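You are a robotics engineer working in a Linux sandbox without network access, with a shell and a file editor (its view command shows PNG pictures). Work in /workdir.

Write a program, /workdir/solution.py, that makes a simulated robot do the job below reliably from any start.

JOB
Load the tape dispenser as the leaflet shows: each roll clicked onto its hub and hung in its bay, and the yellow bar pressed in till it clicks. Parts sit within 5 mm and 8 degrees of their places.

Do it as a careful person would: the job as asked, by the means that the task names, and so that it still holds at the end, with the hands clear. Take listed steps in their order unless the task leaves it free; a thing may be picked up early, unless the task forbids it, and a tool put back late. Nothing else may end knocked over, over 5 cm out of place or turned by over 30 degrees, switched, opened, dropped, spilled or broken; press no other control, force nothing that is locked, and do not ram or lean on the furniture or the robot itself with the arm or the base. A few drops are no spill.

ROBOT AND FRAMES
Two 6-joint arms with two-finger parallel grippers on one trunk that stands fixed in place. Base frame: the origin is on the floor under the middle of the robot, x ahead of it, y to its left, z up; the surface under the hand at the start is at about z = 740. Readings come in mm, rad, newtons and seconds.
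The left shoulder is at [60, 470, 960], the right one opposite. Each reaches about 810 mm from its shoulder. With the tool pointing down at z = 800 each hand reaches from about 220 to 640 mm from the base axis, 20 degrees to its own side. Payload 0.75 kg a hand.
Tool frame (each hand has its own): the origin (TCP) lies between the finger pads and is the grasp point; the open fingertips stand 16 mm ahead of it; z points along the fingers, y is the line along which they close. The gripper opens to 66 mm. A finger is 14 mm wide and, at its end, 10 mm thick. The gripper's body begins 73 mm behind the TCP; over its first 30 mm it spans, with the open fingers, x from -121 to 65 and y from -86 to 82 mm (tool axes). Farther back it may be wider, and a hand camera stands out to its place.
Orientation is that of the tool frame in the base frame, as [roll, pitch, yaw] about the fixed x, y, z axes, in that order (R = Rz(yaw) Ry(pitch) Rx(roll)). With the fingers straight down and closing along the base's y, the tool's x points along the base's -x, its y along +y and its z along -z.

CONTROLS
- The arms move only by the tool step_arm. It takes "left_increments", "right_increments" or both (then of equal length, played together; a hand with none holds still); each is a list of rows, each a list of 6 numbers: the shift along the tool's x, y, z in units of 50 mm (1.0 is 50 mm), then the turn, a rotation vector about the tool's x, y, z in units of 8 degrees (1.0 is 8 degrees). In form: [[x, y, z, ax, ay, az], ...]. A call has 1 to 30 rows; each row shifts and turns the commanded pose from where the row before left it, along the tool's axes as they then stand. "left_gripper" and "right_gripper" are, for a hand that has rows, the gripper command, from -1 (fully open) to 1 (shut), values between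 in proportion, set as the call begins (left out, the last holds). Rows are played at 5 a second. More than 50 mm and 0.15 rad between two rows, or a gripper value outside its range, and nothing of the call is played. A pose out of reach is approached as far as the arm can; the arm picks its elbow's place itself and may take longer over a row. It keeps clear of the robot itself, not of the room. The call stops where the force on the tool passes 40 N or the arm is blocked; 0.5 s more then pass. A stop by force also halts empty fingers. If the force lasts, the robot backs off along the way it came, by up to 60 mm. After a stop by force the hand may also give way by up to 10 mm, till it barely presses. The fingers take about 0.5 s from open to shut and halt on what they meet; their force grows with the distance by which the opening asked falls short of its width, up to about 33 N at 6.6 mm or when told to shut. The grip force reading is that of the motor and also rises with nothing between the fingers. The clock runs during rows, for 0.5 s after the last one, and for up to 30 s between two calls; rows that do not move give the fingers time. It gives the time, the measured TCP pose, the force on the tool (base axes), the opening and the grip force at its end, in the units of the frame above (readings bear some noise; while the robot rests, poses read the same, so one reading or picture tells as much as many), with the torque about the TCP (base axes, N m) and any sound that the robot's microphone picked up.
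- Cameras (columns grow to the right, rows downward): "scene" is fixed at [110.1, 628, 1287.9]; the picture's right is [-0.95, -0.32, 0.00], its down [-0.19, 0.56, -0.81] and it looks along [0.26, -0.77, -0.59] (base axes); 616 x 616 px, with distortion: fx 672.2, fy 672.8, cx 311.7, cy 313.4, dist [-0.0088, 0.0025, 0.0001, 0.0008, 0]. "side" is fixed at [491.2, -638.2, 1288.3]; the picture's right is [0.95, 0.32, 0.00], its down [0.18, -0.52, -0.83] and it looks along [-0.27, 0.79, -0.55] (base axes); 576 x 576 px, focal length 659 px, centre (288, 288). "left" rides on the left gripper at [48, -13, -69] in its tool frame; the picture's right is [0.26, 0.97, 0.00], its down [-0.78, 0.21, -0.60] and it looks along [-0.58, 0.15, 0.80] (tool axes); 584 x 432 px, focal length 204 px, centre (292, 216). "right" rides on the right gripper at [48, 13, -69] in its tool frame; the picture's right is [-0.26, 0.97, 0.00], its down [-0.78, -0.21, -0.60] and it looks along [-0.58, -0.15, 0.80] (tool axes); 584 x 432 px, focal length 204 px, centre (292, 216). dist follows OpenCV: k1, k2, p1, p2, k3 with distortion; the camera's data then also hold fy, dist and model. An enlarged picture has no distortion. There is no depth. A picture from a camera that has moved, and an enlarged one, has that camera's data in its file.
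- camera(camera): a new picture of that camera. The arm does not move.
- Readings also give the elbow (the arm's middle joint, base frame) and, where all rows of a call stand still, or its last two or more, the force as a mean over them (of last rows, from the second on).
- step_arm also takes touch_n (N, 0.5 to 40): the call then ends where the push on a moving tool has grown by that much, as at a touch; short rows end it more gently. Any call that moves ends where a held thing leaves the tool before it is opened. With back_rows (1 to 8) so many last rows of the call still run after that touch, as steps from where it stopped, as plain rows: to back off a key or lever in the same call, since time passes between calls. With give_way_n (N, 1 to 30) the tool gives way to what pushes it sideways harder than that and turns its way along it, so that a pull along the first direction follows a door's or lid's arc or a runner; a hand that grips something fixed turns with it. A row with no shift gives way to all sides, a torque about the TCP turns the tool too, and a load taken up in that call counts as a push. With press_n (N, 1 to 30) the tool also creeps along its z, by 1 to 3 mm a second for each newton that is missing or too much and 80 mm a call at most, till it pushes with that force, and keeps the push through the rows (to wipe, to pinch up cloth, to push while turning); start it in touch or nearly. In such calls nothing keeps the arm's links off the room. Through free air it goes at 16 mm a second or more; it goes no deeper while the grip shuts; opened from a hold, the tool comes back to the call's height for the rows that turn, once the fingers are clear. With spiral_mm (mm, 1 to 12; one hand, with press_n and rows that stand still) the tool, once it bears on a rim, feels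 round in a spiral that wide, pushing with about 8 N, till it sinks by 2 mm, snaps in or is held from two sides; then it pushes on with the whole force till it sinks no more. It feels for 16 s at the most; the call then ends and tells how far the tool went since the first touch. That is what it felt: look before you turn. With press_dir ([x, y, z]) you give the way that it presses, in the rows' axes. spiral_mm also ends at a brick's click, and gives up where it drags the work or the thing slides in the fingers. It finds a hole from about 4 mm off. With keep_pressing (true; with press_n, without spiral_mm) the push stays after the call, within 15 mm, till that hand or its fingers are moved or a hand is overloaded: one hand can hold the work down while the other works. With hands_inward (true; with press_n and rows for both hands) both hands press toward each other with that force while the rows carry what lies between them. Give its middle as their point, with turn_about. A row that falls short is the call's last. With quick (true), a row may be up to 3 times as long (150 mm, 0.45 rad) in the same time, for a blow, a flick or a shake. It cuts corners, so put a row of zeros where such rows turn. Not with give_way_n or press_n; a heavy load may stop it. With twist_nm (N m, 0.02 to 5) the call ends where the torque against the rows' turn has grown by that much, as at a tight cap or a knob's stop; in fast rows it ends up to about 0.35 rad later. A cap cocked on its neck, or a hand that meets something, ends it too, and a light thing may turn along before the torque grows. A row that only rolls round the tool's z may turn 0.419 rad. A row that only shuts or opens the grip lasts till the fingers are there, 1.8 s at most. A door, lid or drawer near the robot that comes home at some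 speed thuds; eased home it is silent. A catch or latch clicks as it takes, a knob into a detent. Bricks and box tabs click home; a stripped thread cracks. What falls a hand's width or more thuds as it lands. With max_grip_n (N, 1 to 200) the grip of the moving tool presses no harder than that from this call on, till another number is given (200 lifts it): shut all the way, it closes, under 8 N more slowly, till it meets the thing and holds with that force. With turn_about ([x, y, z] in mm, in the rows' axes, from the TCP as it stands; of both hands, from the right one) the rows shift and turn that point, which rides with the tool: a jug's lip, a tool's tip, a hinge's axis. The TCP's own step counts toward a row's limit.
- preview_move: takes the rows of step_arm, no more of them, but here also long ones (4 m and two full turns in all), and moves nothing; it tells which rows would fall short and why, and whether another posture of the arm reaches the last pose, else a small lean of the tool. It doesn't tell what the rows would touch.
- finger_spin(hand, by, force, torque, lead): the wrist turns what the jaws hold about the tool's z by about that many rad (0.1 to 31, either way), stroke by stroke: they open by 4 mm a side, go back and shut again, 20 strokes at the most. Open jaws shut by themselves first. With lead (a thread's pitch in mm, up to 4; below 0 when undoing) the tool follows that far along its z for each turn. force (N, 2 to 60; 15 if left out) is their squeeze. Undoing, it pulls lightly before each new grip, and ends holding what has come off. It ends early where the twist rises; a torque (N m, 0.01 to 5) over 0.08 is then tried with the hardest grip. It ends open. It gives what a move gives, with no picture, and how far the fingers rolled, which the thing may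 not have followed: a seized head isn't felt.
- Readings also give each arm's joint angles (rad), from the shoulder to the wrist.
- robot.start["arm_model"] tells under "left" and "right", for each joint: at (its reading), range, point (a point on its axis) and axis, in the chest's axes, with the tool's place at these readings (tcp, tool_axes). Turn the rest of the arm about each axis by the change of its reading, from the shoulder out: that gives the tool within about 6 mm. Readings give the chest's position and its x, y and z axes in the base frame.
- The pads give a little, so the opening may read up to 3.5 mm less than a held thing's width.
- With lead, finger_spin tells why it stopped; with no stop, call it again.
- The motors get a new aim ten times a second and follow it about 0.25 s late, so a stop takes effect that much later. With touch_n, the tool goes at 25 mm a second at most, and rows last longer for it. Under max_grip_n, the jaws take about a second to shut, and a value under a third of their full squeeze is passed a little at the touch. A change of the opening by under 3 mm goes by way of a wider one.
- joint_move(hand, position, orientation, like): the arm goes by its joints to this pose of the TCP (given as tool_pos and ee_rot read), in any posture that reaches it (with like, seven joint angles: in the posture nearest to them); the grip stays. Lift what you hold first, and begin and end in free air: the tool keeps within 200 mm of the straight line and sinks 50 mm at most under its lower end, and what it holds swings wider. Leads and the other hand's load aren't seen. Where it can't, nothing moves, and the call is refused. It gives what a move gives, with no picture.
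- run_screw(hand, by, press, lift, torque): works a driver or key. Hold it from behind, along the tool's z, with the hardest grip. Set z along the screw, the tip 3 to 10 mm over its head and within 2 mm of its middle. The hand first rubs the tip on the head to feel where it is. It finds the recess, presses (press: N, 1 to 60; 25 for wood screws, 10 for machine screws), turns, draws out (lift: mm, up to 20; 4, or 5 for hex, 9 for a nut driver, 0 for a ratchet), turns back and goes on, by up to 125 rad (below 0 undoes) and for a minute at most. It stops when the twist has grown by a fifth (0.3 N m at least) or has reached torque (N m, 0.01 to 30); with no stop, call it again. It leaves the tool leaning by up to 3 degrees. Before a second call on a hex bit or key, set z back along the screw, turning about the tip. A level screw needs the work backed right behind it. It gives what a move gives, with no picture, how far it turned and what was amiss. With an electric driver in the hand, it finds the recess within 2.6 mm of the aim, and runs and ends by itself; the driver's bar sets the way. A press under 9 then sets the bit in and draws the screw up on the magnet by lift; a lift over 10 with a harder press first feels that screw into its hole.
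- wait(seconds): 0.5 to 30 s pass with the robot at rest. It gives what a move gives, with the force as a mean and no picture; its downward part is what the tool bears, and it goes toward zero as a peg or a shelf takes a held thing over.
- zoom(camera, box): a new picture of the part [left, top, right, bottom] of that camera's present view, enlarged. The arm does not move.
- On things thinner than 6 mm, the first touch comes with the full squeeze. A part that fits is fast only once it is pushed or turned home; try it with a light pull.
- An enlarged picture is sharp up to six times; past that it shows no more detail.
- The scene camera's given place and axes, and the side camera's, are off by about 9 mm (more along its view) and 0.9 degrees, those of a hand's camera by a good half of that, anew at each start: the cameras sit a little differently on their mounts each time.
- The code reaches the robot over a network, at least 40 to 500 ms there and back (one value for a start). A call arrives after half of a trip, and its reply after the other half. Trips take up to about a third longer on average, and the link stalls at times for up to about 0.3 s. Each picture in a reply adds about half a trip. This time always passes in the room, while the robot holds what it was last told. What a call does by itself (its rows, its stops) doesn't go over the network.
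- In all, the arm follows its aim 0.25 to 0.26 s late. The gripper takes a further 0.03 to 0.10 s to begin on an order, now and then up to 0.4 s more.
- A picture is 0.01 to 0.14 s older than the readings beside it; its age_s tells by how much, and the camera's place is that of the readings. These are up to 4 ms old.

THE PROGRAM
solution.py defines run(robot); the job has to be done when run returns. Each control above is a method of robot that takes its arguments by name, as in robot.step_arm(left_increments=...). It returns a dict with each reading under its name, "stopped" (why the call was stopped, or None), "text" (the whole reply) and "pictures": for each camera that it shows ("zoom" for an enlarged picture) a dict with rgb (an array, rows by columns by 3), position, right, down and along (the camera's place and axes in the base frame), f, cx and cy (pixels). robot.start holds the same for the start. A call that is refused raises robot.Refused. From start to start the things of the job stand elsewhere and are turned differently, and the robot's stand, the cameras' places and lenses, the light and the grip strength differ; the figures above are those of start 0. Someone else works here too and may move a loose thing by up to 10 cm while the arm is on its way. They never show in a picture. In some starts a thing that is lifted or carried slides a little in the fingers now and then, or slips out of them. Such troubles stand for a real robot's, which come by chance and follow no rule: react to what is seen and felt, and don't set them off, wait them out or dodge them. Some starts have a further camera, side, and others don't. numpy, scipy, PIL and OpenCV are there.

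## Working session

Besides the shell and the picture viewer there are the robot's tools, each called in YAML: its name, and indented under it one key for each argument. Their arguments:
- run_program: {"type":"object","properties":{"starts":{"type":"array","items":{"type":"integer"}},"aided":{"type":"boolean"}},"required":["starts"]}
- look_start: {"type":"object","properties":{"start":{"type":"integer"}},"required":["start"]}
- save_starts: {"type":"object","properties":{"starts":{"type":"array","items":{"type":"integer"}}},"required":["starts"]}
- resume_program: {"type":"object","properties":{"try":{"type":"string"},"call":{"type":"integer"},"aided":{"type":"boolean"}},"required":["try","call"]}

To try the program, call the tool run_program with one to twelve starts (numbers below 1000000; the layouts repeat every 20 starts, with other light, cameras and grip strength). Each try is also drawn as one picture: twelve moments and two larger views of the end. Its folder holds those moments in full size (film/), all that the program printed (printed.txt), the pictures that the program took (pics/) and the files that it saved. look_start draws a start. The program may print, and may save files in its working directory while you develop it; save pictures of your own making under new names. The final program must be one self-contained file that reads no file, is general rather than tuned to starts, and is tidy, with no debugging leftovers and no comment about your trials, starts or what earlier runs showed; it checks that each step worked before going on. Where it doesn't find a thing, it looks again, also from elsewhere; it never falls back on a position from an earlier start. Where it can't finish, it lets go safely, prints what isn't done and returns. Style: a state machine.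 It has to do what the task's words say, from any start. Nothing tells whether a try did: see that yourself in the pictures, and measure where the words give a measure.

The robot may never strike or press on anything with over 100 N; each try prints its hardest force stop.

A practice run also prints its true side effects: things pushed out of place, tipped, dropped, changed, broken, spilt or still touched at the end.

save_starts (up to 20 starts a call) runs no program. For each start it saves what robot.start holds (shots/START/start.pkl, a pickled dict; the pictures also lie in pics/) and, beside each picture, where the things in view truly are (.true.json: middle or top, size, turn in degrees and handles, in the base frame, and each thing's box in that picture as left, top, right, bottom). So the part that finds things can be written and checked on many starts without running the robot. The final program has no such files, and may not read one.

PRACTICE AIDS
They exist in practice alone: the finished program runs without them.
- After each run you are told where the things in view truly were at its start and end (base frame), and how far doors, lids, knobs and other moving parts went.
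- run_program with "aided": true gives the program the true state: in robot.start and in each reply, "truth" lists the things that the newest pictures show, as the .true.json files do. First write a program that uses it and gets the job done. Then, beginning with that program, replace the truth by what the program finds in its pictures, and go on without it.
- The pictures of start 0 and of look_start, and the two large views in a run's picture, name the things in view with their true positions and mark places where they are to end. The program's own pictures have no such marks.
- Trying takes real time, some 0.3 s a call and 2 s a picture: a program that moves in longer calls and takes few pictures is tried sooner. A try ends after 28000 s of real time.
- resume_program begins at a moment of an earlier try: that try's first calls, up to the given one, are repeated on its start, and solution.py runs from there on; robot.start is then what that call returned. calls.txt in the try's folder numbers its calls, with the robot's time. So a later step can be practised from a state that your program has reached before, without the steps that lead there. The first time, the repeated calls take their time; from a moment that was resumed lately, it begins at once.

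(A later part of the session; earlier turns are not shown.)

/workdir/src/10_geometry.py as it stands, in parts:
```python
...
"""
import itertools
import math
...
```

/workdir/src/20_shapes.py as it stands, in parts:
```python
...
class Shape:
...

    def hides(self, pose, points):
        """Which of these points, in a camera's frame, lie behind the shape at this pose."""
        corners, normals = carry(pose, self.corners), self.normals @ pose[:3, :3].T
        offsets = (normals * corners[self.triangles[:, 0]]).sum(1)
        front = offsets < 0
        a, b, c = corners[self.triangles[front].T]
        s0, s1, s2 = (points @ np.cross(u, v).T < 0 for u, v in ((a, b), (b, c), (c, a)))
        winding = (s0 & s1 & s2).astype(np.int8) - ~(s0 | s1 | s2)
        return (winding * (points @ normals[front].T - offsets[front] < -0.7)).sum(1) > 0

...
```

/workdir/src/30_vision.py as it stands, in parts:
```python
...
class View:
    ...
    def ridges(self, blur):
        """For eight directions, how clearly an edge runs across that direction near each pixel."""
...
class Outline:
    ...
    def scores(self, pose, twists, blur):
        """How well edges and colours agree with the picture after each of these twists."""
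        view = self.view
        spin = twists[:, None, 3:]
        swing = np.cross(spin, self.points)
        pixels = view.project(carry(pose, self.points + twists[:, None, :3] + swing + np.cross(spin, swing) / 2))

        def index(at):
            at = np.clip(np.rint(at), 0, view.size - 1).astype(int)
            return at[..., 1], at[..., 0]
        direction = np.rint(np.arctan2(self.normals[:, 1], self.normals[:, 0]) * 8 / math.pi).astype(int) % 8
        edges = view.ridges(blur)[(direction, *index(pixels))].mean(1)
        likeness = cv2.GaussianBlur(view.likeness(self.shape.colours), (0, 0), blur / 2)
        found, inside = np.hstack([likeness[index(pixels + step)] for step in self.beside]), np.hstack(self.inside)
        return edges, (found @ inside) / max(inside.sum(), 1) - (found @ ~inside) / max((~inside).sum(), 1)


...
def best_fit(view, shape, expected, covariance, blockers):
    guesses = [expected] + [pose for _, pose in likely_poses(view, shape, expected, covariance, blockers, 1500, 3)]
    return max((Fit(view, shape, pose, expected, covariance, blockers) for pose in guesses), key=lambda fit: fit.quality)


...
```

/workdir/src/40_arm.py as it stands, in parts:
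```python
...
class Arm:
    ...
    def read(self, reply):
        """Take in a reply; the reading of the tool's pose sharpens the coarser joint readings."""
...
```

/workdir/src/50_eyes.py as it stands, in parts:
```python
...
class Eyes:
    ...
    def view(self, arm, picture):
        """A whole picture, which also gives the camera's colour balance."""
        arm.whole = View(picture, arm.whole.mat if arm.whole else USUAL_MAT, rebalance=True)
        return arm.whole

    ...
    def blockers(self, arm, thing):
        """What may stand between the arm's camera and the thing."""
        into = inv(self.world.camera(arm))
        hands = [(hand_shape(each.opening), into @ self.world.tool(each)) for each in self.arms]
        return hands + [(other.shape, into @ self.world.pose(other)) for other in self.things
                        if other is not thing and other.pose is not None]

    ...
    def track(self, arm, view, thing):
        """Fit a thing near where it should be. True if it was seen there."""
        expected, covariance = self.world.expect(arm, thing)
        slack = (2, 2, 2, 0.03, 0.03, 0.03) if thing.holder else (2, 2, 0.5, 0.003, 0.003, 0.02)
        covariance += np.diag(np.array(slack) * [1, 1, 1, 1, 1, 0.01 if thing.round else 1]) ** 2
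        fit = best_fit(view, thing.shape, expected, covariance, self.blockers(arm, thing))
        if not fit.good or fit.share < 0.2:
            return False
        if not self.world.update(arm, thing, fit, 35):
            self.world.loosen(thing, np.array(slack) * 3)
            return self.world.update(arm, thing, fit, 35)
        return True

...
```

```bash
cd /workdir && cat src/70_plans.py src/80_job.py src/90_run.py
```

```text
# ---------------------------------------------------------------- choosing grips and poses

STAND_OFF, OVER_BAY = 70.0, 100.0
SPARE, WIDE_OPEN = 18.0, 66.0
FLIPS, AROUND = (0.0, math.pi), (-4.0, 4.0)


def pinch(lean, flip, inset=0.0):
    """A tool from above, closing along y and leaning about y; the origin lies on the pads, inset from the tips."""
    return turn(1, lean) @ turn(2, flip) @ DOWN @ inv(TIP) @ move(z=inset)


def shifted(pose, direction, distance):
    return move(*(np.asarray(direction) * distance)) @ pose


def optimise(merit, choices, bounds, rounds=20):
    """The highest merit(choice, *values) that differential evolution finds, as (merit, choice, values)."""
    random = np.random.default_rng(1)
    low, high = np.array(bounds, float).T
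    size = 4 + 6 * len(bounds)

    def trial(choice, values):
        return merit(choice, *values), choice, values

    def worth(result):
        return result[0]
    crowds = [sorted((trial(choice, random.uniform(low, high)) for _ in range(6 * size)), key=worth)[-size:] for choice in choices]
    for generation in range(1, rounds + 1):
        for crowd in crowds:
            for k, (_, choice, values) in enumerate(crowd):
                a, b, leader = (crowd[i][2] for i in (*random.choice(size, 2, replace=False), -1 - random.integers(size // 4)))
                child = values + random.uniform(0.4, 0.9) * (leader - values + a - b)
                crowd[k] = max(crowd[k], trial(choice, np.clip(child, low, high)), key=worth)
            crowd.sort(key=worth)
        crowds.sort(key=lambda crowd: crowd[-1][0])
        if generation % 7 == 0:
            crowds = crowds[len(crowds) // 2:]
    return crowds[-1][-1]


class Bay:
    """A roll, its hub and the place where the two hang; side is +1 where the flange faces the dispenser's -x."""

    def __init__(self, label, hub_label, radius, width, colours, x, side):
        self.radius, self.width, self.x, self.side = radius, width, x, side
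        self.top, self.middle = FLANGE_HIGH + width, FLANGE_HIGH + width / 2
        self.roll = Thing(label + ' roll', roll_shape(radius, width, colours[0]), [move()])
        self.hub = Thing(hub_label + ' hub', hub_shape(width, colours[1:]), [move(z=STAND_TOP)])
        self.reel = Thing(label + ' reel', hub_shape(width, colours, radius), [move(z=STAND_TOP)])
        self.clicks, self.hung = 0, False

    def seat(self, lean=0.0):
        """The hung reel in the dispenser's frame, its x axis leaning from the vertical about the axle."""
        return (move(self.x, SEAT_Y, SEAT_Z) @ turn(0, lean) @ turn(1, self.side * math.pi / 2)
                @ turn(2, math.pi * (self.side > 0)) @ move(z=-self.middle))

    def wall_grip(self, lean, flip):
        return move((BORE + self.radius) / 2, 0, self.width - 5) @ turn(2, math.pi / 2) @ pinch(lean, flip, 5)

    def thumbs(self, lean, flip):
        """The wide open fingers with their tips on the roll's upper face."""
        return move(26 - 4 * math.tanh(9 * lean), 0, self.width + 5 * abs(math.sin(lean))) @ pinch(lean, flip)

    def axle_grip(self, lean, flip):
        return move(z=self.top + 7 + 2 * abs(math.sin(lean))) @ pinch(lean, flip, 5)

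    def rim_grip(self, flip):
        return move(36, 0, self.middle - 0.5) @ turn(1, -math.pi / 2) @ turn(2, flip + math.pi / 2) @ inv(TIP)


class Planner:
    """Rates poses by how easily an arm reaches them and how much room they leave."""

    def __init__(self, world, room, arms, parked):
        self.world, self.room, self.arms, self.parked = world, room, arms, parked

    def other(self, arm):
        return self.arms[1 - self.arms.index(arm)]

    def is_parked(self, arm):
        return np.abs(arm.q - self.parked[arm]).max() < 0.15

    def checker(self, arm, opening, cargo=None, touching=()):
        """Gaps for one arm while the other is parked."""
        other = self.other(arm)
        rival = self.room.arm_balls(other, other.pose(self.parked[other]), self.parked[other], 66)
        return self.room.checker(arm, opening, rival, cargo, touching)

    def rate(self, arm, gap, pose, back=UP, depth=STAND_OFF):
        """Merit (above 0 if it can be done, 1 at best) and joint angles of a pose that is entered from its back."""
        overreach = arm.overreach(pose)
        if overreach > -1:
            return -0.5 - overreach / 100, None
        q = max(arm.solve(pose), key=lambda angles: arm.ease(angles) - 0.2 * abs(angles[3]))
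        read = pose @ inv(self.world.tool(arm, q)) @ arm.pose(q)
        ease = 1.0
        for at in (shifted(read, back, depth), read):
            if arm.overreach(at) > -1:
                return -0.5 - arm.overreach(at) / 100, None
            near = min(arm.solve(at), key=lambda angles: np.abs(angles - q).sum())
            ease = min(ease, arm.ease(near), 3 - 3 * np.abs(near - q).max())
        merit = min(ease, gap(pose, near) / 18) if ease > -0.3 else ease
        return (math.sqrt(merit) * (1 - 0.04 * abs(q[3]) - 0.02 * abs(q[5])) if merit > 0 else merit / 3), near

    def entry(self, arm, gap, pose, back=UP, depth=STAND_OFF):
        """The joint angles from which a pose is entered."""
        merit, q = self.rate(arm, gap, pose, back, depth)
        q = self.world.joints(arm, shifted(pose, back, depth), q) if merit > 0 else None
        if q is None:
            raise Setback('the %s arm cannot reach that far' % arm.side)
        return q

    def viewpoint(self, arm, target, distance, most_yaw=0.01):
        """Joint angles for a steep view of a point, in the part of the picture that the fingers leave free."""
        heading, gap = math.atan2(*(target - arm.shoulder)[1::-1]), self.checker(arm, arm.opening)
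        eye = move(0.16 * distance - arm.mount[0, 3], 0, -arm.mount[2, 3] - distance)

        def pose(lean, yaw):
            return move(*target) @ turn(2, heading) @ turn(1, -lean) @ turn(2, yaw - heading) @ DOWN @ eye

        def merit(_, lean, yaw):
            return self.rate(arm, gap, pose(lean, yaw), UP, 0)[0] - 0.4 * lean - 0.05 * abs(yaw)
        return self.entry(arm, gap, pose(*optimise(merit, [arm], [(0, 1), (-most_yaw, most_yaw)], 5)[2]), UP, 0)




# ---------------------------------------------------------------- the job

class Job:
    """The state machine. Each state is a method that returns the name of the next state."""

    def __init__(self, robot):
        self.robot = robot
        self.arms = [Arm(side, robot.start) for side in ('left', 'right')]
        self.dispenser = Thing('dispenser', dispenser_shape(), [move()], degrees(*range(0, 360, 12)))
        self.bar = Thing('bar', bar_shape(), [move()], degrees(*range(0, 180, 6)))
        self.bays = [Bay('white', 'narrow', 49, 24, (WHITE, BLUE), -36.5, 1), Bay('kraft', 'wide', 51, 36, (KRAFT, RED), 30.5, -1)]
        self.things = [self.dispenser, self.bar] + [thing for bay in self.bays for thing in (bay.roll, bay.hub, bay.reel)]
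        fingers = Thing('fingers', None, [], FLIPS)
        self.world = World(self.arms, self.things + [fingers])
        self.eyes = Eyes(robot, self.world, self.arms, self.things, fingers)
        self.room = Room(self.world, self.arms, self.things)
        self.motion = Motion(robot, self.world, self.room, self.arms)
        self.parked = {arm: arm.solve(move(340, 400 * arm.outward, 1080) @ DOWN)[0] for arm in self.arms}
        self.planner = Planner(self.world, self.room, self.arms, self.parked)
        self.bar_home, self.bay, self.state = False, None, 'survey'

    def run(self):
        while self.state:
            self.state = getattr(self, self.state)()

    # ------------------------------------------------------------ small steps

    def park(self, arm):
        if not self.planner.is_parked(arm):
            self.motion.travel(arm, self.parked[arm])

    def overview(self, arm, things, x, y):
        """Search the table for things from high above."""
        self.park(self.planner.other(arm))
        self.motion.travel(arm, self.planner.viewpoint(arm, np.array([x, y, TABLE]), 370))
        view = self.eyes.snap(arm)
        for thing in self.things:
            if thing.pose is not None:
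                self.eyes.track(arm, view, thing)
        for thing in things:
            if thing.pose is None:
                self.eyes.detect(arm, view, thing)

    def see(self, arm, *things):
        seen = self.eyes.look(arm, things)
        for thing in things:
            if thing not in seen:
                raise Setback('the %s is not where it was' % thing.name)

    def approach(self, arm, gap, goal, things, stops, back=UP, depth=STAND_OFF):
        """Come at goal() from its back, looking at the things from the stand-off and from each stop."""
        self.motion.travel(arm, self.planner.entry(arm, gap, goal(), back, depth))
        arm.way_out = back, self.world.tool(arm)[:3, 3] @ back
        self.see(arm, *things)
        for distance in stops:
            self.motion.glide(arm, shifted(goal(), back, distance))
            self.see(arm, *things)

    def leave(self, arm):
        """Back out to the stand-off."""
        if arm.way_out:
            (back, level), tool = arm.way_out, self.world.tool(arm)
            self.motion.glide(arm, shifted(tool, back, level - tool[:3, 3] @ back), 20.0, 8.0)
            arm.way_out = None

    def pick(self, arm, gap, thing, grip, width, settled, back=UP):
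        """Grasp a thing; grip is the tool's pose in the thing's frame, settled the same once the fingers have shut."""
        def goal():
            return self.world.pose(thing) @ grip
        self.motion.grip(arm, width + SPARE)
        self.approach(arm, gap, goal, [thing], (26,), back)
        self.motion.settle(arm, goal(), 1.7)
        self.motion.grip(arm, 0)
        if not width - 5 < arm.opening < width + 4:
            self.motion.grip(arm, width + SPARE)
            raise Setback('the %s is not between the fingers' % thing.name)
        self.world.put(thing, self.world.tool(arm) @ inv(settled), GRASPED, arm)
        arm.load, arm.hold = thing, arm.opening

    def release(self, arm, spread=GRASPED):
        thing, arm.load = arm.load, None
        if thing.holder is arm:
            self.world.put(thing, self.world.pose(thing), spread)
        self.motion.grip(arm, arm.opening + 13)

    def best_of(self, poses, arm, gap, depth=STAND_OFF):
        return max(range(len(poses)), key=lambda k: self.planner.rate(arm, gap, poses[k], UP, depth)[0])

    # ------------------------------------------------------------ states

    def survey(self):
        loose = [self.dispenser] + [bay.roll for bay in self.bays] + [bay.hub for bay in self.bays] + [self.bar]
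        for arm in self.arms:
            self.eyes.calibrate(arm, self.eyes.view(arm, self.robot.start['pictures'][arm.side]))
        for arm in self.arms[::-1]:
            y = self.world.pose(self.dispenser)[1, 3] if self.dispenser.pose is not None else 60
            self.overview(arm, loose, 440, y + 60 * arm.outward)
        self.room.mark_out([bay.hub for bay in self.bays])
        return 'review'

    def review(self):
        if not self.bar_home:
            return 'set_bar' if self.bar.holder else 'pick_bar'
        self.bay = next((bay for bay in self.bays if not bay.hung), None)
        return 'pick_roll' if self.bay else 'finish'

    def bar_seats(self):
        return [self.world.pose(self.dispenser) @ move(0, POST_Y, POST_TOP - PEG_LENGTH) @ turn(2, flip) for flip in FLIPS]

    def pick_bar(self):
        """The bar lies in a tight spot, so the hand may come askew; the bar then turns to the closing fingers."""
        planner, bar, lying = self.planner, self.bar, self.world.pose(self.bar)
        picking = {arm: planner.checker(arm, BAR_WIDTH + SPARE, touching=[bar]) for arm in self.arms}
        setting = {arm: planner.checker(arm, BAR_WIDTH, touching=[bar, self.dispenser]) for arm in self.arms}
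        seats, corners = self.bar_seats(), hull_points(bar.shape)

        def grip(flip, along, lean, tilt=0.0, skew=0.0):
            return move(along, 0, 18 + 3 * abs(math.sin(lean))) @ turn(2, skew) @ turn(0, tilt) @ pinch(lean, flip, 4)

        def merit(choice, along, lean, tilt, skew):
            arm, flip = choice
            worth = planner.rate(arm, picking[arm], lying @ grip(flip, along, lean, tilt, skew))[0]
            if worth > 0:
                turned = lying @ move(along) @ turn(2, skew) @ move(-along)
                worth = min(worth, self.room.leeway(bar, carry(turned, corners)) / 6 + 0.3,
                            max(planner.rate(arm, setting[arm], seat @ grip(flip, along, lean))[0] for seat in seats))
            return worth - 0.2 * abs(lean) - 0.3 * abs(tilt) - 0.4 * abs(skew) - (along / 130) ** 2
        _, (arm, flip), how = optimise(merit, list(itertools.product(self.arms, FLIPS)),
                                       [(-44, 44), (-0.7, 0.7), (-0.4, 0.4), (-0.35, 0.35)])
        self.park(planner.other(arm))
        self.pick(arm, picking[arm], bar, grip(flip, *how), BAR_WIDTH, grip(flip, *how[:2]))
        self.leave(arm)
        return 'set_bar'

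    def set_bar(self):
        bar, arm = self.bar, self.bar.holder
        self.see(arm, bar)
        gap = self.planner.checker(arm, BAR_WIDTH, touching=[self.dispenser])
        way = self.best_of([seat @ inv(self.world.in_hand(bar)) for seat in self.bar_seats()], arm, gap)

        def goal():
            return self.bar_seats()[way] @ inv(self.world.in_hand(bar))
        self.approach(arm, gap, goal, [self.dispenser, bar], (38, 20))
        clicks = self.motion.clicks
        self.motion.lower(arm, shifted(goal(), UP, 1), PEG_LENGTH - 1)
        self.bar_home = self.motion.clicks > clicks or self.motion.press(arm, 24, 8)
        self.release(arm)
        self.leave(arm)
        self.see(arm, self.dispenser, bar)
        return 'review'

    def pick_roll(self):
        planner, bay, roll = self.planner, self.bay, self.bay.roll
        wall, lying, hub = bay.radius - BORE, self.world.pose(roll), self.world.pose(bay.hub)
        picking = {arm: planner.checker(arm, wall + SPARE, touching=[roll]) for arm in self.arms}
        setting = {arm: planner.checker(arm, wall + 13, touching=[roll, bay.hub]) for arm in self.arms}

        def merit(choice, lean, here, there):
            arm, flip = choice
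            grip = bay.wall_grip(lean, flip)
            return min(planner.rate(arm, picking[arm], lying @ turn(2, here) @ grip)[0],
                       planner.rate(arm, setting[arm], hub @ move(z=FLANGE_HIGH + 12) @ turn(2, there) @ grip)[0]) - 0.3 * abs(lean)
        _, (arm, flip), (lean, here, _) = optimise(merit, list(itertools.product(self.arms, FLIPS)), [(-0.8, 0.8), AROUND, AROUND])
        self.park(planner.other(arm))
        self.pick(arm, picking[arm], roll, turn(2, here) @ bay.wall_grip(lean, flip), wall, bay.wall_grip(lean, flip))
        self.leave(arm)
        return 'set_roll'

    def set_roll(self):
        """Lower the roll over the hub until the inner finger is nearly on the drum, and let it slide on."""
        bay, roll, arm = self.bay, self.bay.roll, self.bay.roll.holder
        self.see(arm, roll)
        gap = self.planner.checker(arm, arm.opening + 13, touching=[bay.hub])

        def goal(around):
            grip = inv(self.world.in_hand(roll))
            lowest = carry(grip, [(-2, 0, FINGERTIP), (8.5, 0, FINGERTIP)])[:, 2].min()
            return self.world.pose(bay.hub) @ move(z=bay.top + 3 - lowest) @ turn(2, around) @ grip
        there = optimise(lambda _, around: self.planner.rate(arm, gap, goal(around))[0], [arm], [AROUND], 6)[2][0]
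        self.approach(arm, gap, lambda: goal(there), [bay.hub, roll], (38,))
        depth = bay.top - (inv(self.world.pose(bay.hub)) @ goal(there) @ self.world.in_hand(roll))[2, 3]
        bay.clicks = self.motion.clicks
        self.motion.lower(arm, goal(there), depth)
        self.release(arm)
        self.world.put(roll, self.world.pose(bay.hub) @ move(z=FLANGE_HIGH + 4), (1, 1, 5, 0.03, 0.03, 0.03))
        self.leave(arm)
        self.see(arm, roll)
        return 'press_roll'

    def press_roll(self):
        """Both fingertips press on the roll, as near to the hub's axis as the opening allows."""
        planner, bay, roll = self.planner, self.bay, self.bay.roll
        gaps = {arm: planner.checker(arm, WIDE_OPEN, touching=[roll, bay.hub]) for arm in self.arms}

        def goal(flip, lean, around):
            return aligned(self.world.pose(roll), 2, UP) @ turn(2, around) @ bay.thumbs(lean, flip)

        def merit(choice, lean, around):
            arm, flip = choice
            return planner.rate(arm, gaps[arm], goal(flip, lean, around))[0] - 0.3 * abs(lean) - 0.1 * planner.is_parked(arm)
        _, (arm, flip), how = optimise(merit, list(itertools.product(self.arms, FLIPS)), [(-0.8, 0.8), AROUND], 14)
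        self.park(planner.other(arm))
        self.motion.grip(arm, WIDE_OPEN)
        self.approach(arm, gaps[arm], lambda: goal(flip, *how), [roll], (20,))
        self.motion.settle(arm, shifted(goal(flip, *how), UP, 4), 2.0)
        self.motion.step(arm, shifted(goal(flip, *how), UP, -1), 3.0, free=False)
        clicked = self.motion.clicks > bay.clicks or self.motion.press(arm, 30, 15)
        self.leave(arm)
        self.see(arm, roll)
        self.world.put(bay.reel, self.world.pose(bay.hub), RESTING)
        bay.roll.pose = bay.hub.pose = None
        return 'lift_reel'

    def hanging(self, arm):
        """How well an arm could hang the reel, and with which flip of its grip."""
        bay, dispenser = self.bay, self.world.pose(self.dispenser)
        gap = self.planner.checker(arm, bay.width + 13, touching=[self.dispenser, bay.reel])

        def merit(flip, lean):
            return self.planner.rate(arm, gap, dispenser @ bay.seat(lean) @ bay.rim_grip(flip), UP, OVER_BAY)[0] - 0.25 * abs(lean)
        return optimise(merit, FLIPS, [(-0.95, 0.95)], 6)[:2]

    def lift_reel(self):
        planner, bay, reel = self.planner, self.bay, self.bay.reel
        gaps = {arm: planner.checker(arm, 2 * AXLE + SPARE, touching=[reel]) for arm in self.arms}
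        hanging, standing = {arm: self.hanging(arm)[0] for arm in self.arms}, self.world.pose(reel)

        def merit(choice, lean, around):
            arm, flip = choice
            lifting = planner.rate(arm, gaps[arm], standing @ turn(2, around) @ bay.axle_grip(lean, flip))[0] - 0.3 * abs(lean)
            return max(min(lifting, hanging[planner.other(arm)]), min(lifting, hanging[arm]) * 0.4) + 0.1 * lifting
        _, (arm, flip), (lean, around) = optimise(merit, list(itertools.product(self.arms, FLIPS[:1])), [(-0.8, 0.8), AROUND], 14)
        self.park(planner.other(arm))
        self.pick(arm, gaps[arm], reel, turn(2, around) @ bay.axle_grip(lean, flip), 2 * AXLE, bay.axle_grip(lean, flip))
        self.leave(arm)
        return 'hand_over'

    def hand_over(self):
        """The other hand takes the reel by its rim, the only grip with which it fits into its bay."""
        planner, bay, reel, giver = self.planner, self.bay, self.bay.reel, self.bay.reel.holder
        taker = planner.other(giver)
        self.see(giver, reel)
        worth, flip = self.hanging(taker)
        hangs = worth > 0.4 * self.hanging(giver)[0] or giver.hold > 3 * AXLE
        held = inv(self.world.in_hand(reel))
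        giving = planner.checker(giver, giver.opening, carry(inv(held), hull_points(reel.shape)), [reel])
        taking = planner.checker(taker, bay.width + 1 + SPARE, touching=[reel])

        def poses(flip, x, y, z, heading, rise, roll, around):
            offered = move(x, y, z) @ turn(2, heading * taker.outward) @ turn(1, -rise) @ turn(0, roll)
            return offered @ turn(2, -around) @ held, offered @ bay.rim_grip(flip), offered[2, 2]

        def merit(flip, *how):
            give, take, upright = poses(flip, *how)
            worth, q = planner.rate(giver, giving, give, -give[:3, 2], 50)
            balls = self.room.arm_balls(giver, give, giver.q if q is None else q, giver.opening)
            other = planner.rate(taker, lambda *at: taking(*at, balls), take, -take[:3, 2])[0]
            return min(worth, other) + 0.1 * (worth + other) + (0.3 * upright if giver.hold < 3 * AXLE else 0) - how[2] / 2000
        _, flip, how = optimise(merit, [flip] if hangs else FLIPS,
                                [(280, 500), (-250, 250), (900, 1080), (1.2, 3.0), (0, 1.0), AROUND, AROUND], 28)
        give, take, _ = poses(flip, *how)
        self.park(taker)
        self.motion.travel(giver, planner.entry(giver, giving, give, UP, 0))
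        self.see(giver, reel)
        balls = self.room.arm_balls(giver, self.world.tool(giver), giver.q, giver.opening)
        self.pick(taker, lambda *at: taking(*at, balls), reel, turn(2, how[-1]) @ bay.rim_grip(flip), bay.width + 1,
                  bay.rim_grip(flip), -take[:3, 2])
        taker.way_out, giver.way_out = None, (-give[:3, 2], 50 - self.world.tool(giver)[:3, 3] @ give[:3, 2])
        self.release(giver)
        self.leave(giver)
        return 'hang_reel' if hangs else 'hand_over'

    def hang_reel(self):
        planner, bay, reel, arm = self.planner, self.bay, self.bay.reel, self.bay.reel.holder
        self.park(planner.other(arm))
        self.see(arm, reel)
        gap = planner.checker(arm, bay.width + 13, touching=[self.dispenser])

        def goal(lean):
            return self.world.pose(self.dispenser) @ move(0.5 * bay.side) @ bay.seat(lean) @ inv(self.world.in_hand(reel))

        def merit(_, lean):
            return planner.rate(arm, gap, goal(lean), UP, OVER_BAY)[0] - 0.25 * abs(lean)
        lean, depth = optimise(merit, [arm], [(-0.95, 0.95)], 6)[2][0], WALL_TOP - SEAT_Z + bay.radius - 2
        self.approach(arm, gap, lambda: goal(lean), [self.dispenser, reel], (depth + 12,), UP, OVER_BAY)
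        self.motion.lower(arm, goal(lean), depth)
        self.release(arm)
        self.leave(arm)
        self.see(arm, self.dispenser, reel)
        bay.hung = True
        return 'review'

    def finish(self):
        for arm in self.arms:
            self.park(arm)
def run(robot):
    Job(robot).run()
```

```bash
cd /workdir && cat dev/dbg.py dev/plan_all.py dev/fake.py dev/load.py tools/build.py tools/m.py; ls dev runs/015_start0 runs/015_start0/ov runs/015_start0/ck
```

```text
# ======== development hooks ========
import pickle, time, traceback, base64, zlib, io, os
np.set_printoptions(precision=1, suppress=True, linewidth=200)
LOG = []; OUT = open('log.txt', 'w'); D6 = np.array([1, 1, 1, 57.3, 57.3, 57.3])
def say(*a, loud=False):
    print(PROXY.n, *a, file=OUT, flush=True)
    if loud: print(PROXY.n, *a)
class Proxy:
    def __init__(s): s.n = 0; s.truth = {}; s.pic = None
    def bind(s, robot): s.robot = robot; s.start = robot.start; s.Refused = robot.Refused
    def __getattr__(s, name):
        f = getattr(s.robot, name)
        def call(**kw):
            s.n += 1
            r = f(**kw)
            for t in r.get('truth') or []: s.truth[t['name']] = t
            if r.get('pictures'): s.pic = list(r['pictures'].values())[0]
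            extra = [l for l in r['text'].split('\n') if not l.startswith(('time', 'left', 'right', 'chest', 'truth')) and name not in ('camera', 'zoom')]
            if r['stopped'] or extra: say('  !', name, r['stopped'], extra)
            LOG.append(('call', s.n, name, kw, {k: v for k, v in r.items() if k not in ('pictures', 'truth')}))
            return r
        return call
PROXY = Proxy()
def wrap(cls, name):
    def deco(f):
        old = getattr(cls, name)
        setattr(cls, name, lambda self, *a, **k: f(old, self, *a, **k))
    return deco
CUR = {}
def paint(view, shape, Z, bl, col):
    if CUR.get('view') is not view:
        CUR['view'] = view; CUR['im'] = np.clip(view.rgb[..., ::-1], 0, 255).astype(np.uint8).copy()
    for u in Outline(view, shape, Z, bl, 500).pixels: cv2.circle(CUR['im'], tuple(np.round(u * 16).astype(int)), 8, col, -1, cv2.LINE_AA, 4)
    os.makedirs('ov', exist_ok=True); cv2.imwrite('ov/%03d.jpg' % PROXY.n, CUR['im'], [1, 92])
_best = best_fit
def best_fit(view, shape, expected, cov, bl):
    f = _best(view, shape, expected, cov, bl); CUR['fit'] = (f, expected, cov, bl); return f
@wrap(Eyes, 'track')
def _(old, s, arm, view, thing):
    s.world.surprise = -1; CUR['fit'] = None; ok = old(s, arm, view, thing)
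    if CUR['fit'] is None: say('  track', arm.side[0], thing.name, 'no fit'); return ok
    f, ex, cov, bl = CUR['fit']
    say('  track', arm.side[0], thing.name, ok, 'e%.2f c%.2f sh%.2f su%.0f' % (getattr(f, 'edge', 0), getattr(f, 'colour', 0), f.share, s.world.surprise), to_twist(inv(ex) @ f.pose) * D6, 'sd', np.sqrt(np.diag(f.covariance)) * D6 if hasattr(f, 'covariance') else '')
    paint(view, thing.shape, f.pose, bl, (0, 255, 255) if ok else (255, 0, 255))
    LOG.append(('fit', PROXY.n, arm.side, thing.name, ex, cov, f.pose, ok, arm.opening, inv(s.world.mount(arm)), [Z for _, Z in bl]))
    return ok
@wrap(Eyes, 'detect')
def _(old, s, arm, view, thing, *a, **k):
    s.world.surprise = -1; ok = old(s, arm, view, thing, *a, **k)
    say('  detect', arm.side[0], thing.name, ok, 'su%.0f' % s.world.surprise, to_twist(s.world.pose(thing)) * D6 if ok else '')
    if ok: paint(view, thing.shape, inv(s.world.camera(arm)) @ s.world.pose(thing), [], (0, 255, 0))
    return ok
@wrap(Motion, 'step')
def _(old, s, arm, goal, *a, **k):
    p0 = s.world.tool(arm)[:3, 3]
    try: return old(s, arm, goal, *a, **k)
    finally: say('    step', arm.side[0], goal[:3, 3] - p0, 'miss', arm.gap(goal, s.world.tool(arm)) * D6, 'F', arm.force, arm.opening)
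@wrap(Motion, 'play')
def _(old, s, arm, *a, **k):
    try: return old(s, arm, *a, **k)
    finally:
        if CUR.get('press'): say('    press', s.world.tool(arm)[:3, 3], 'F', arm.force)
@wrap(Motion, 'press')
def _(old, s, *a, **k):
    CUR['press'] = 1
    try: return old(s, *a, **k)
    finally: CUR['press'] = 0
@wrap(Motion, 'travel')
def _(old, s, arm, goal, *a, **k):
    n = PROXY.n; r = old(s, arm, goal, *a, **k)
    say('   travel', arm.side[0], PROXY.n - n, 'calls', np.round(goal, 2).tolist(), 'miss', (arm.q - goal) * 1e3, 'tool', s.world.tool(arm)[:3, 3]); return r
@wrap(Motion, 'grip')
def _(old, s, arm, opening, *a, **k):
    r = old(s, arm, opening, *a, **k); say('   grip', arm.side[0], round(opening, 1), '->', arm.opening); return r
class Pk(pickle.Pickler):
    def persistent_id(s, o):
        if o is PROXY: return 'robot'
        if isinstance(o, type) and o.__name__ in ('Job', 'Arm', 'Thing', 'World', 'Eyes', 'Room', 'Motion', 'Planner', 'Bay', 'Shape', 'View', 'Fit'): return o.__name__
class Upk(pickle.Unpickler):
    def persistent_load(s, k): return PROXY if k == 'robot' else globals()[k]
def _view_state(v): return {k: x for k, x in v.__dict__.items() if k in ('f', 'centre', 'size', 'mat')}
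View.__getstate__ = _view_state
def checkpoint(job):
    b = io.BytesIO(); Pk(b).dump((PROXY.n, job)); os.makedirs('ck', exist_ok=True)
    open('ck/%03d_%s.pkl' % (PROXY.n, job.state), 'wb').write(zlib.compress(b.getvalue()))
NAMES = {'dispenser': 'tape dispenser', 'white roll': 'double-sided tape roll', 'kraft roll': 'kraft tape roll', 'narrow hub': 'narrow hub', 'wide hub': 'wide hub', 'bar': 'tape rest bar', 'white reel': 'narrow hub', 'kraft reel': 'wide hub'}
def report(job):
    for t in job.things:
        tr = PROXY.truth.get(NAMES[t.name])
        if t.pose is not None:
            T = job.world.pose(t); say('  is', t.name, t.holder and t.holder.side, carry(T, t.shape.middle), np.degrees(to_angles(T)), 'truth', tr and (tr['centre'], tr.get('yaw'), tr.get('tilt')))
def hook_state(name):
    @wrap(Job, name)
    def _(old, s):
        checkpoint(s); t = time.process_time(); say('STATE', name, loud=LOUD)
        try: return old(s)
        except Setback as e: say('SETBACK', name, e, loud=True); raise
        finally: say('  cpu %.0f' % (time.process_time() - t), getattr(s, 'note', '') or ''); s.note = None; report(s)
RESUME = None; LOUD = False
def patch(job): pass
def run(robot):
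    PROXY.bind(robot)
    for name in STATES:
        if hasattr(Job, name): hook_state(name)
    try:
        if RESUME:
            PROXY.n, job = Upk(io.BytesIO(zlib.decompress(base64.b64decode(RESUME)))).load()
        else: job = Job(PROXY)
        patch(job); job.run()
    except Exception: say(traceback.format_exc(), loud=True)
    finally: pickle.dump(LOG, open('log.pkl', 'wb'))
STATES = 'survey review pick_bar set_bar press_bar pick_roll set_roll press_roll lift_reel hand_over hang_reel finish'.split()
exec(open('/workdir/dev/fake.py').read())
_opt=optimise; NOTE=[]
def optimise(*a,**k):
    r=_opt(*a,**k); c=r[1]; c=c if isinstance(c,tuple) else (c,)
    NOTE.append('%.2f %s %s'%(r[0],''.join(getattr(x,'side',None)[0] if hasattr(x,'side') else str(round(x)) for x in c),np.round(r[2],2).tolist())); return r
V='-v' in sys.argv
for s in map(int,[a for a in sys.argv[1:] if a[0]!='-']):
    j=make(s); t=time.time(); j.state='review'; line=[]
    try:
        while j.state:
            NOTE.clear(); st=j.state; j.state=getattr(j,st)()
            if NOTE:
                if V: print('  ',st,NOTE[-1],round(time.time()-t))
                line.append(st[:6]+' '+' '.join(NOTE[-1].split()[:2]))
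        r='ok'
    except Setback as e: r='FAIL %s %s %s'%(st,e,NOTE[-1:])
    print(s,r,'|'.join(line),round(time.time()-t),j.robot.n,flush=True)
exec(open('/workdir/dev/load.py').read())
import traceback
class Fake:
    class Refused(Exception): pass
    def __init__(s,d):
        s.start=d; s.arms={h:Arm(h,d) for h in('left','right')}; s.op={'left':65.8,'right':65.8}; s.width={'left':0,'right':0}; s.n=0
        for a in s.arms.values(): a.aim=a.q+a.droop
    def reply(s):
        r=dict(stopped=None,text='',heard='snap'); s.n+=1
        for h,a in s.arms.items():
            q=a.aim-a.droop; T=a.pose(q)
            r.update({h+'_joint angles':np.insert(q*a.signs,2,0),h+'_tool_pos':T[:3,3],h+'_ee_rot':to_angles(T),h+'_opening':s.op[h],h+'_force':[0,0,0]})
        return r
    def wait(s,seconds): return s.reply()
    def joint_move(s,hand,position,orientation,like):
        a=s.arms[hand]; a.aim=np.delete(like,2)*a.signs; return s.reply()
    def step_arm(s,**k):
        for h,a in s.arms.items():
            rows=k.get(h+'_increments',[]); assert len(rows)<=30
            for r in rows:
                assert norm(r[:3])<=1 and norm(r[3:])<=1.07,r
                o=a.solve(a.pose(a.aim)@from_twist(np.array(r)*np.repeat([50,math.radians(8)],3)))
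                if o: a.aim=min(o,key=lambda q:np.abs(q-a.aim).sum())
            if h+'_gripper' in k: g=k[h+'_gripper']; s.op[h]=s.width[h] if g>=1 else 33*(1-g)
        return s.reply()
Arm.PLAY=np.full(6,1e-5)
def make(s,jig=None):
    d=pickle.load(open(f'/workdir/shots/{s}/start.pkl','rb')); f=Fake(d); j=Job(f); tr=truth(s)
    for t in j.things:
        if t.name in NAMES:
            x=tr[NAMES[t.name]]; T=move(*x['centre'][:2],x['foot_top_z'][0])@turn(2,math.radians(x['yaw']))
            if jig and t.name in jig: T=move(*jig[t.name][:2])@T@turn(2,jig[t.name][2])
            j.world.put(t,T,RESTING)
    j.room.mark_out([b.hub for b in j.bays])
    j.eyes.look=lambda arm,things,*a,**k:list(things)
    old=j.pick
    def pick(arm,gap,thing,grip,width,*a,**k): f.width[arm.side]=width; return old(arm,gap,thing,grip,width,*a,**k)
    j.pick=pick
    return j
import sys,time,pickle,json,glob
exec(''.join(open(f).read() for f in sorted(glob.glob('/workdir/src/[1-8]*.py'))))
np.set_printoptions(precision=2,suppress=True,linewidth=200)
NAMES={'dispenser':'tape dispenser','white roll':'double-sided tape roll','kraft roll':'kraft tape roll','narrow hub':'narrow hub','wide hub':'wide hub','bar':'tape rest bar'}
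def truth(s):
    out={}
    for f in glob.glob(f'/workdir/shots/{s%20}/pics/*.true.json'):
        for t in json.load(open(f))['things']: out[t['name']]=t
    return out
def overlay(view,items,sc=1):
    im=cv2.resize(np.clip(view.rgb[...,::-1],0,255).astype(np.uint8),None,fx=sc,fy=sc,interpolation=cv2.INTER_CUBIC)
    for shape,Z,bl in items:
        for u in Outline(view,shape,Z,bl,900).pixels: cv2.circle(im,tuple(np.round(((u+.5)*sc-.5)*16).astype(int)),10,(0,255,255),-1,cv2.LINE_AA,4)
    return im
import sys,glob,base64
# usage: build.py final | dev [extra.py] [checkpoint.pkl]
src=''.join(open(f).read() for f in sorted(glob.glob('/workdir/src/*.py')))
if sys.argv[1]=='dev':
    src+=open('/workdir/dev/dbg.py').read()
    for a in sys.argv[2:]:
        src+=open(a).read() if a.endswith('.py') else '\nRESUME = %r\n'%base64.b64encode(open(a,'rb').read())
open('/workdir/solution.py','w').write(src); compile(src,'solution.py','exec')
import sys,cv2,numpy as np
# usage: m.py out cols scale files...
out,cols,sc=sys.argv[1],int(sys.argv[2]),float(sys.argv[3])
ims=[cv2.imread(f) for f in sys.argv[4:]]
ims=[cv2.resize(i,None,fx=sc,fy=sc,interpolation=cv2.INTER_AREA if sc<1 else cv2.INTER_CUBIC) for i in ims]
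H=max(i.shape[0] for i in ims);W=max(i.shape[1] for i in ims)
rows=(len(ims)+cols-1)//cols
M=np.zeros((rows*H,cols*W,3),np.uint8)
for k,(i,f) in enumerate(zip(ims,sys.argv[4:])):
    i=i.copy(); cv2.putText(i,f.split('/')[-1][:-4],(3,12),0,0.4,(0,255,255),1)
    M[k//cols*H:k//cols*H+i.shape[0],k%cols*W:k%cols*W+i.shape[1]]=i
cv2.imwrite(out,M)
dev:
an1.py
an2.py
an3.py
an4.py
an5.py
an6.py
an7.py
arm0.py
dbg.py
disp.pkl
ef.py
exp1.py
exp2.py
exp3.py
fake.py
fit_disp0.py
fit_disp1.py
fit_fing.py
fit_fing2.py
fit_parts.py
kin.py
load.py
plan_all.py
x1.py
x2.py
x3.py

runs/015_start0:
calls.txt
ck
film
film.png
log.pkl
log.txt
ov
pics
printed.txt
solution.py

runs/015_start0/ck:
025_set_bar.pkl
049_pick_roll.pkl
049_review.pkl
064_set_roll.pkl
084_press_roll.pkl
102_lift_reel.pkl
117_hand_over.pkl

runs/015_start0/ov:
026.jpg
030.jpg
033.jpg
035.jpg
049.jpg
053.jpg
057.jpg
065.jpg
069.jpg
072.jpg
084.jpg
088.jpg
092.jpg
102.jpg
106.jpg
110.jpg
118.jpg
121.jpg
125.jpg
```

```bash
cd /workdir && python tools/m.py /tmp/a.png 2 1 runs/015_start0/ov/{110,118,121,125}.jpg
```

```text
(no output)
```

View /tmp/a.png

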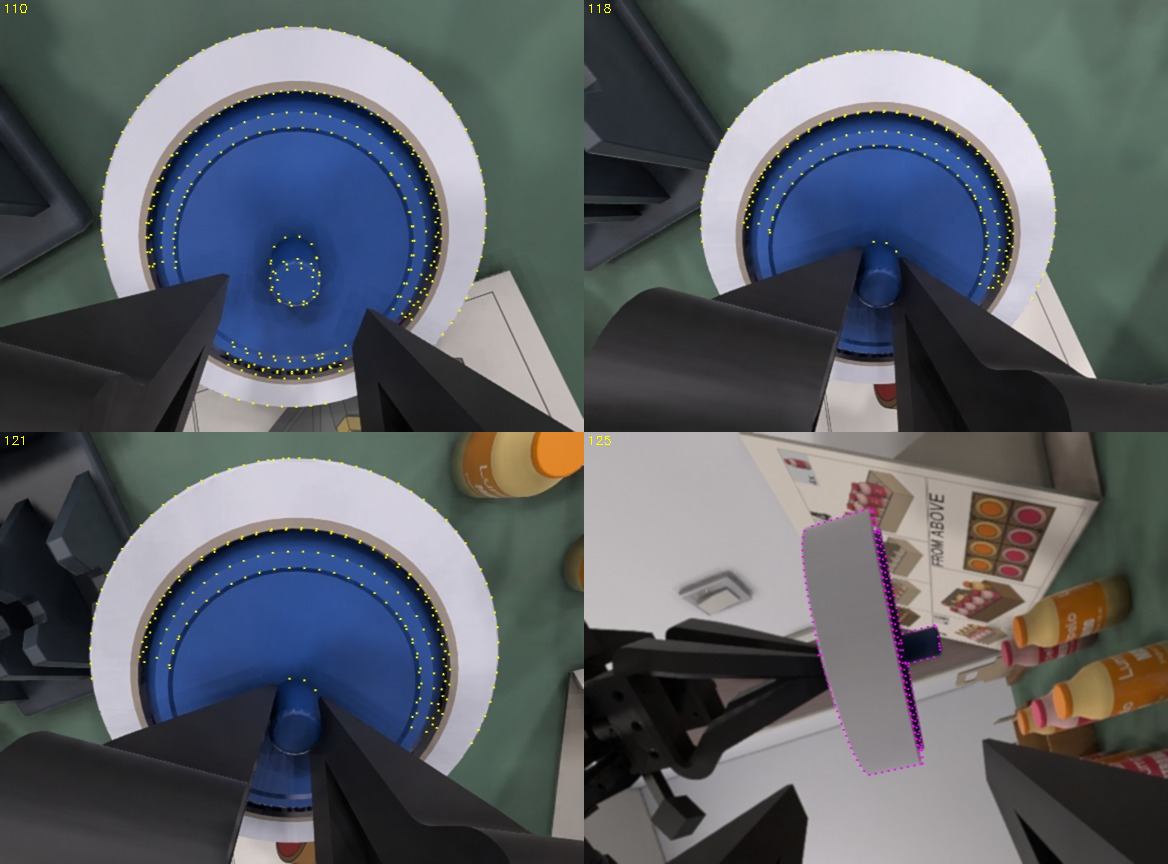

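```bash
cd /workdir && python - <<'E'
import re
p='src/30_vision.py'; s=open(p).read()
s=s.replace('''        edges = view.ridges(blur)[(direction, *index(pixels))].mean(1)
''','''        edges = view.ridges(blur)[(direction, *index(pixels))].mean(1)
        if not self.shape.colours:
            return edges, np.full(len(twists), 0.5)
''')
open(p,'w').write(s)
p='src/20_shapes.py'; s=open(p).read()
s=s.replace('''    def hides(self, pose, points):''','''    def colourless(self):
        """The same shape, to be known by its edges alone."""
        twin = copy.copy(self)
        twin.colours = ()
        return twin

    def hides(self, pose, points):''')
open(p,'w').write(s)
p='src/10_geometry.py'; s=open(p).read()
s=s.replace('import itertools','import copy\nimport itertools')
open(p,'w').write(s)
p='src/50_eyes.py'; s=open(p).read()
s=s.replace('''        fit = best_fit(view, thing.shape, expected, covariance, self.blockers(arm, thing))
''','''        shape = thing.shape.colourless() if thing.holder else thing.shape
        fit = best_fit(view, shape, expected, covariance, self.blockers(arm, thing))
''')
open(p,'w').write(s)
E
python tools/build.py dev runs/015_start0/ck/117_hand_over.pkl; sed -n 110,120p runs/015_start0/calls.txt | cut -c1-150
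```

```text
110 230.7 s zoom
111 234.4 s step_arm
112 236.1 s step_arm
113 237.9 s step_arm
114 239.6 s step_arm
115 241.3 s step_arm
116 243.1 s step_arm
117 244.8 s step_arm
118 245.3 s zoom
119 257.4 s joint_move
120 258.8 s wait
```

resume_program:
  try: "015_start0"
  call: 117
  aided: true

```text
start 0: the program ran to its end; ended at 532 s after 149 calls; force stops 0; side effects: tape wide hub is still touched; tape wide roll is still touched; picture: runs/016_start0/film.png
truly, at the start (base frame, mm): tape dispenser middle [373.0, 8.0, 785.0], turned -85.0 degrees; narrow hub middle [465.0, 150.0, 793.0], turned -90.0 degrees; wide hub middle [465.0, -130.0, 799.0], turned -90.0 degrees; double-sided tape roll middle [328.0, 180.0, 752.0], turned -80.0 degrees; kraft tape roll middle [331.0, -156.0, 758.0], turned -79.0 degrees; tape rest bar middle [500.0, 13.0, 753.0], turned -89.0 degrees; kraft snack box right lid corner flap middle [386.0, -322.0, 743.0], turned to -0.0 degrees (shut 90.0, open 0.0); kraft snack box lid lip middle [295.0, -322.0, 744.0], turned to 12.0 degrees (shut 90.0, open 0.0); leaflet middle [621.0, 10.0, 873.0], turned -90.0 degrees; kraft snack box right lid tongue middle [387.0, -358.0, 744.0], turned to -0.0 degrees (shut 36.0, open 0.0); strawberry drink middle [312.0, 279.0, 782.0], turned -20.0 degrees; mango drink middle [382.0, 279.0, 782.0], turned -20.0 degrees; kraft snack box right lid skirt middle [385.0, -395.0, 743.0], turned to 12.0 degrees (shut 90.0, open 0.0); kraft snack box left lid corner flap middle [204.0, -322.0, 743.0], turned to -0.0 degrees (shut 90.0, open 0.0); kraft snack box lid middle [295.0, -395.0, 740.0], turned to -0.0 degrees (shut 90.0, open 0.0); kraft snack box left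 lid tongue middle [203.0, -358.0, 744.0], turned to -0.0 degrees (shut 36.0, open 0.0)
truly, at the end (base frame, mm): tape dispenser middle [373.0, 8.0, 785.0], turned -85.0 degrees; narrow hub middle [388.0, 47.0, 812.0], turned -175.0 degrees; wide hub middle [392.0, -21.0, 911.0], turned 5.0 degrees; double-sided tape roll middle [388.0, 46.0, 812.0], turned -175.0 degrees; kraft tape roll middle [392.0, -20.0, 911.0], turned 6.0 degrees; tape rest bar middle [309.0, 2.0, 807.0], turned -85.0 degrees; leaflet middle [621.0, 10.0, 873.0], turned -90.0 degrees; kraft snack box right lid skirt middle [385.0, -395.0, 743.0], turned to 12.0 degrees (shut 90.0, open 0.0); kraft snack box right lid tongue middle [387.0, -358.0, 744.0], turned to -0.0 degrees (shut 36.0, open 0.0); kraft snack box lid middle [295.0, -395.0, 740.0], turned to -0.0 degrees (shut 90.0, open 0.0); mango drink middle [382.0, 279.0, 782.0], turned -20.0 degrees; kraft snack box lid lip middle [295.0, -322.0, 744.0], turned to 12.0 degrees (shut 90.0, open 0.0); kraft snack box right lid corner flap middle [386.0, -322.0, 743.0], turned to -0.0 degrees (shut 90.0, open 0.0); kraft snack box back wall middle [295.0, -486.0, 740.0], turned to -0.0 degrees (shut 90.0, open 0.0); strawberry drink middle [312.0, 279.0, 782.0], turned -20.0 degrees; kraft snack box right back corner flap middle [380.0, -490.0, 740.0], turned to 0.0 degrees (shut 90.0, open 0.0)
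truly, parts that move: kraft snack box right lid corner flap turns from 90 (shut) to 0 (open) degrees: -0 at the start, -0 to -0 on the way, -0 at the end; kraft snack box lid lip turns from 90 (shut) to 0 (open) degrees: 12 at the start, 12 to 12 on the way, 12 at the end; kraft snack box right lid tongue turns from 36 (shut) to 0 (open) degrees: -0 at the start, -0 to -0 on the way, -0 at the end; kraft snack box right lid skirt turns from 90 (shut) to 0 (open) degrees: 12 at the start, 12 to 12 on the way, 12 at the end; kraft snack box left lid corner flap turns from 90 (shut) to 0 (open) degrees: -0 at the start, -0 to -0 on the way, -0 at the end; kraft snack box lid turns from 90 (shut) to 0 (open) degrees: -0 at the start, -0 to -0 on the way, -0 at the end; kraft snack box left lid tongue turns from 36 (shut) to 0 (open) degrees: -0 at the start, -0 to -0 on the way, -0 at the end; kraft snack box left lid skirt turns from 90 (shut) to 0 (open) degrees: 12 at the start, 12 to 12 on the way, 12 at the end
266 SETBACK hang_reel the dispenser is not where it was
266 Traceback (most recent call last):
  File "solution.py", line 1525, in run
    patch(job); job.run()
                ~~~~~~~^^
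  File "solution.py", line 1142, in run
    self.state = getattr(self, self.state)()
                 ~~~~~~~~~~~~~~~~~~~~~~~~~^^
  File "solution.py", line 1443, in <lambda>
    setattr(cls, name, lambda self, *a, **k: f(old, self, *a, **k))
                                             ~^^^^^^^^^^^^^^^^^^^^
  File "solution.py", line 1512, in _
    try: return old(s)
                ~~~^^^
  File "solution.py", line 1403, in hang_reel
    self.approach(arm, gap, lambda: goal(lean), [self.dispenser, reel], (depth + 12,), UP, OVER_BAY)
    ~~~~~~~~~~~~~^^^^^^^^^^^^^^^^^^^^^^^^^^^^^^^^^^^^^^^^^^^^^^^^^^^^^^^^^^^^^^^^^^^^^^^^^^^^^^^^^^^
  File "solution.py", line 1172, in approach
    self.see(arm, *things)
    ~~~~~~~~^^^^^^^^^^^^^^
  File "solution.py", line 1166, in see
    raise Setback('the %s is not where it was' % thing.name)
<run_path>.Setback: the dispenser is not where it was
```

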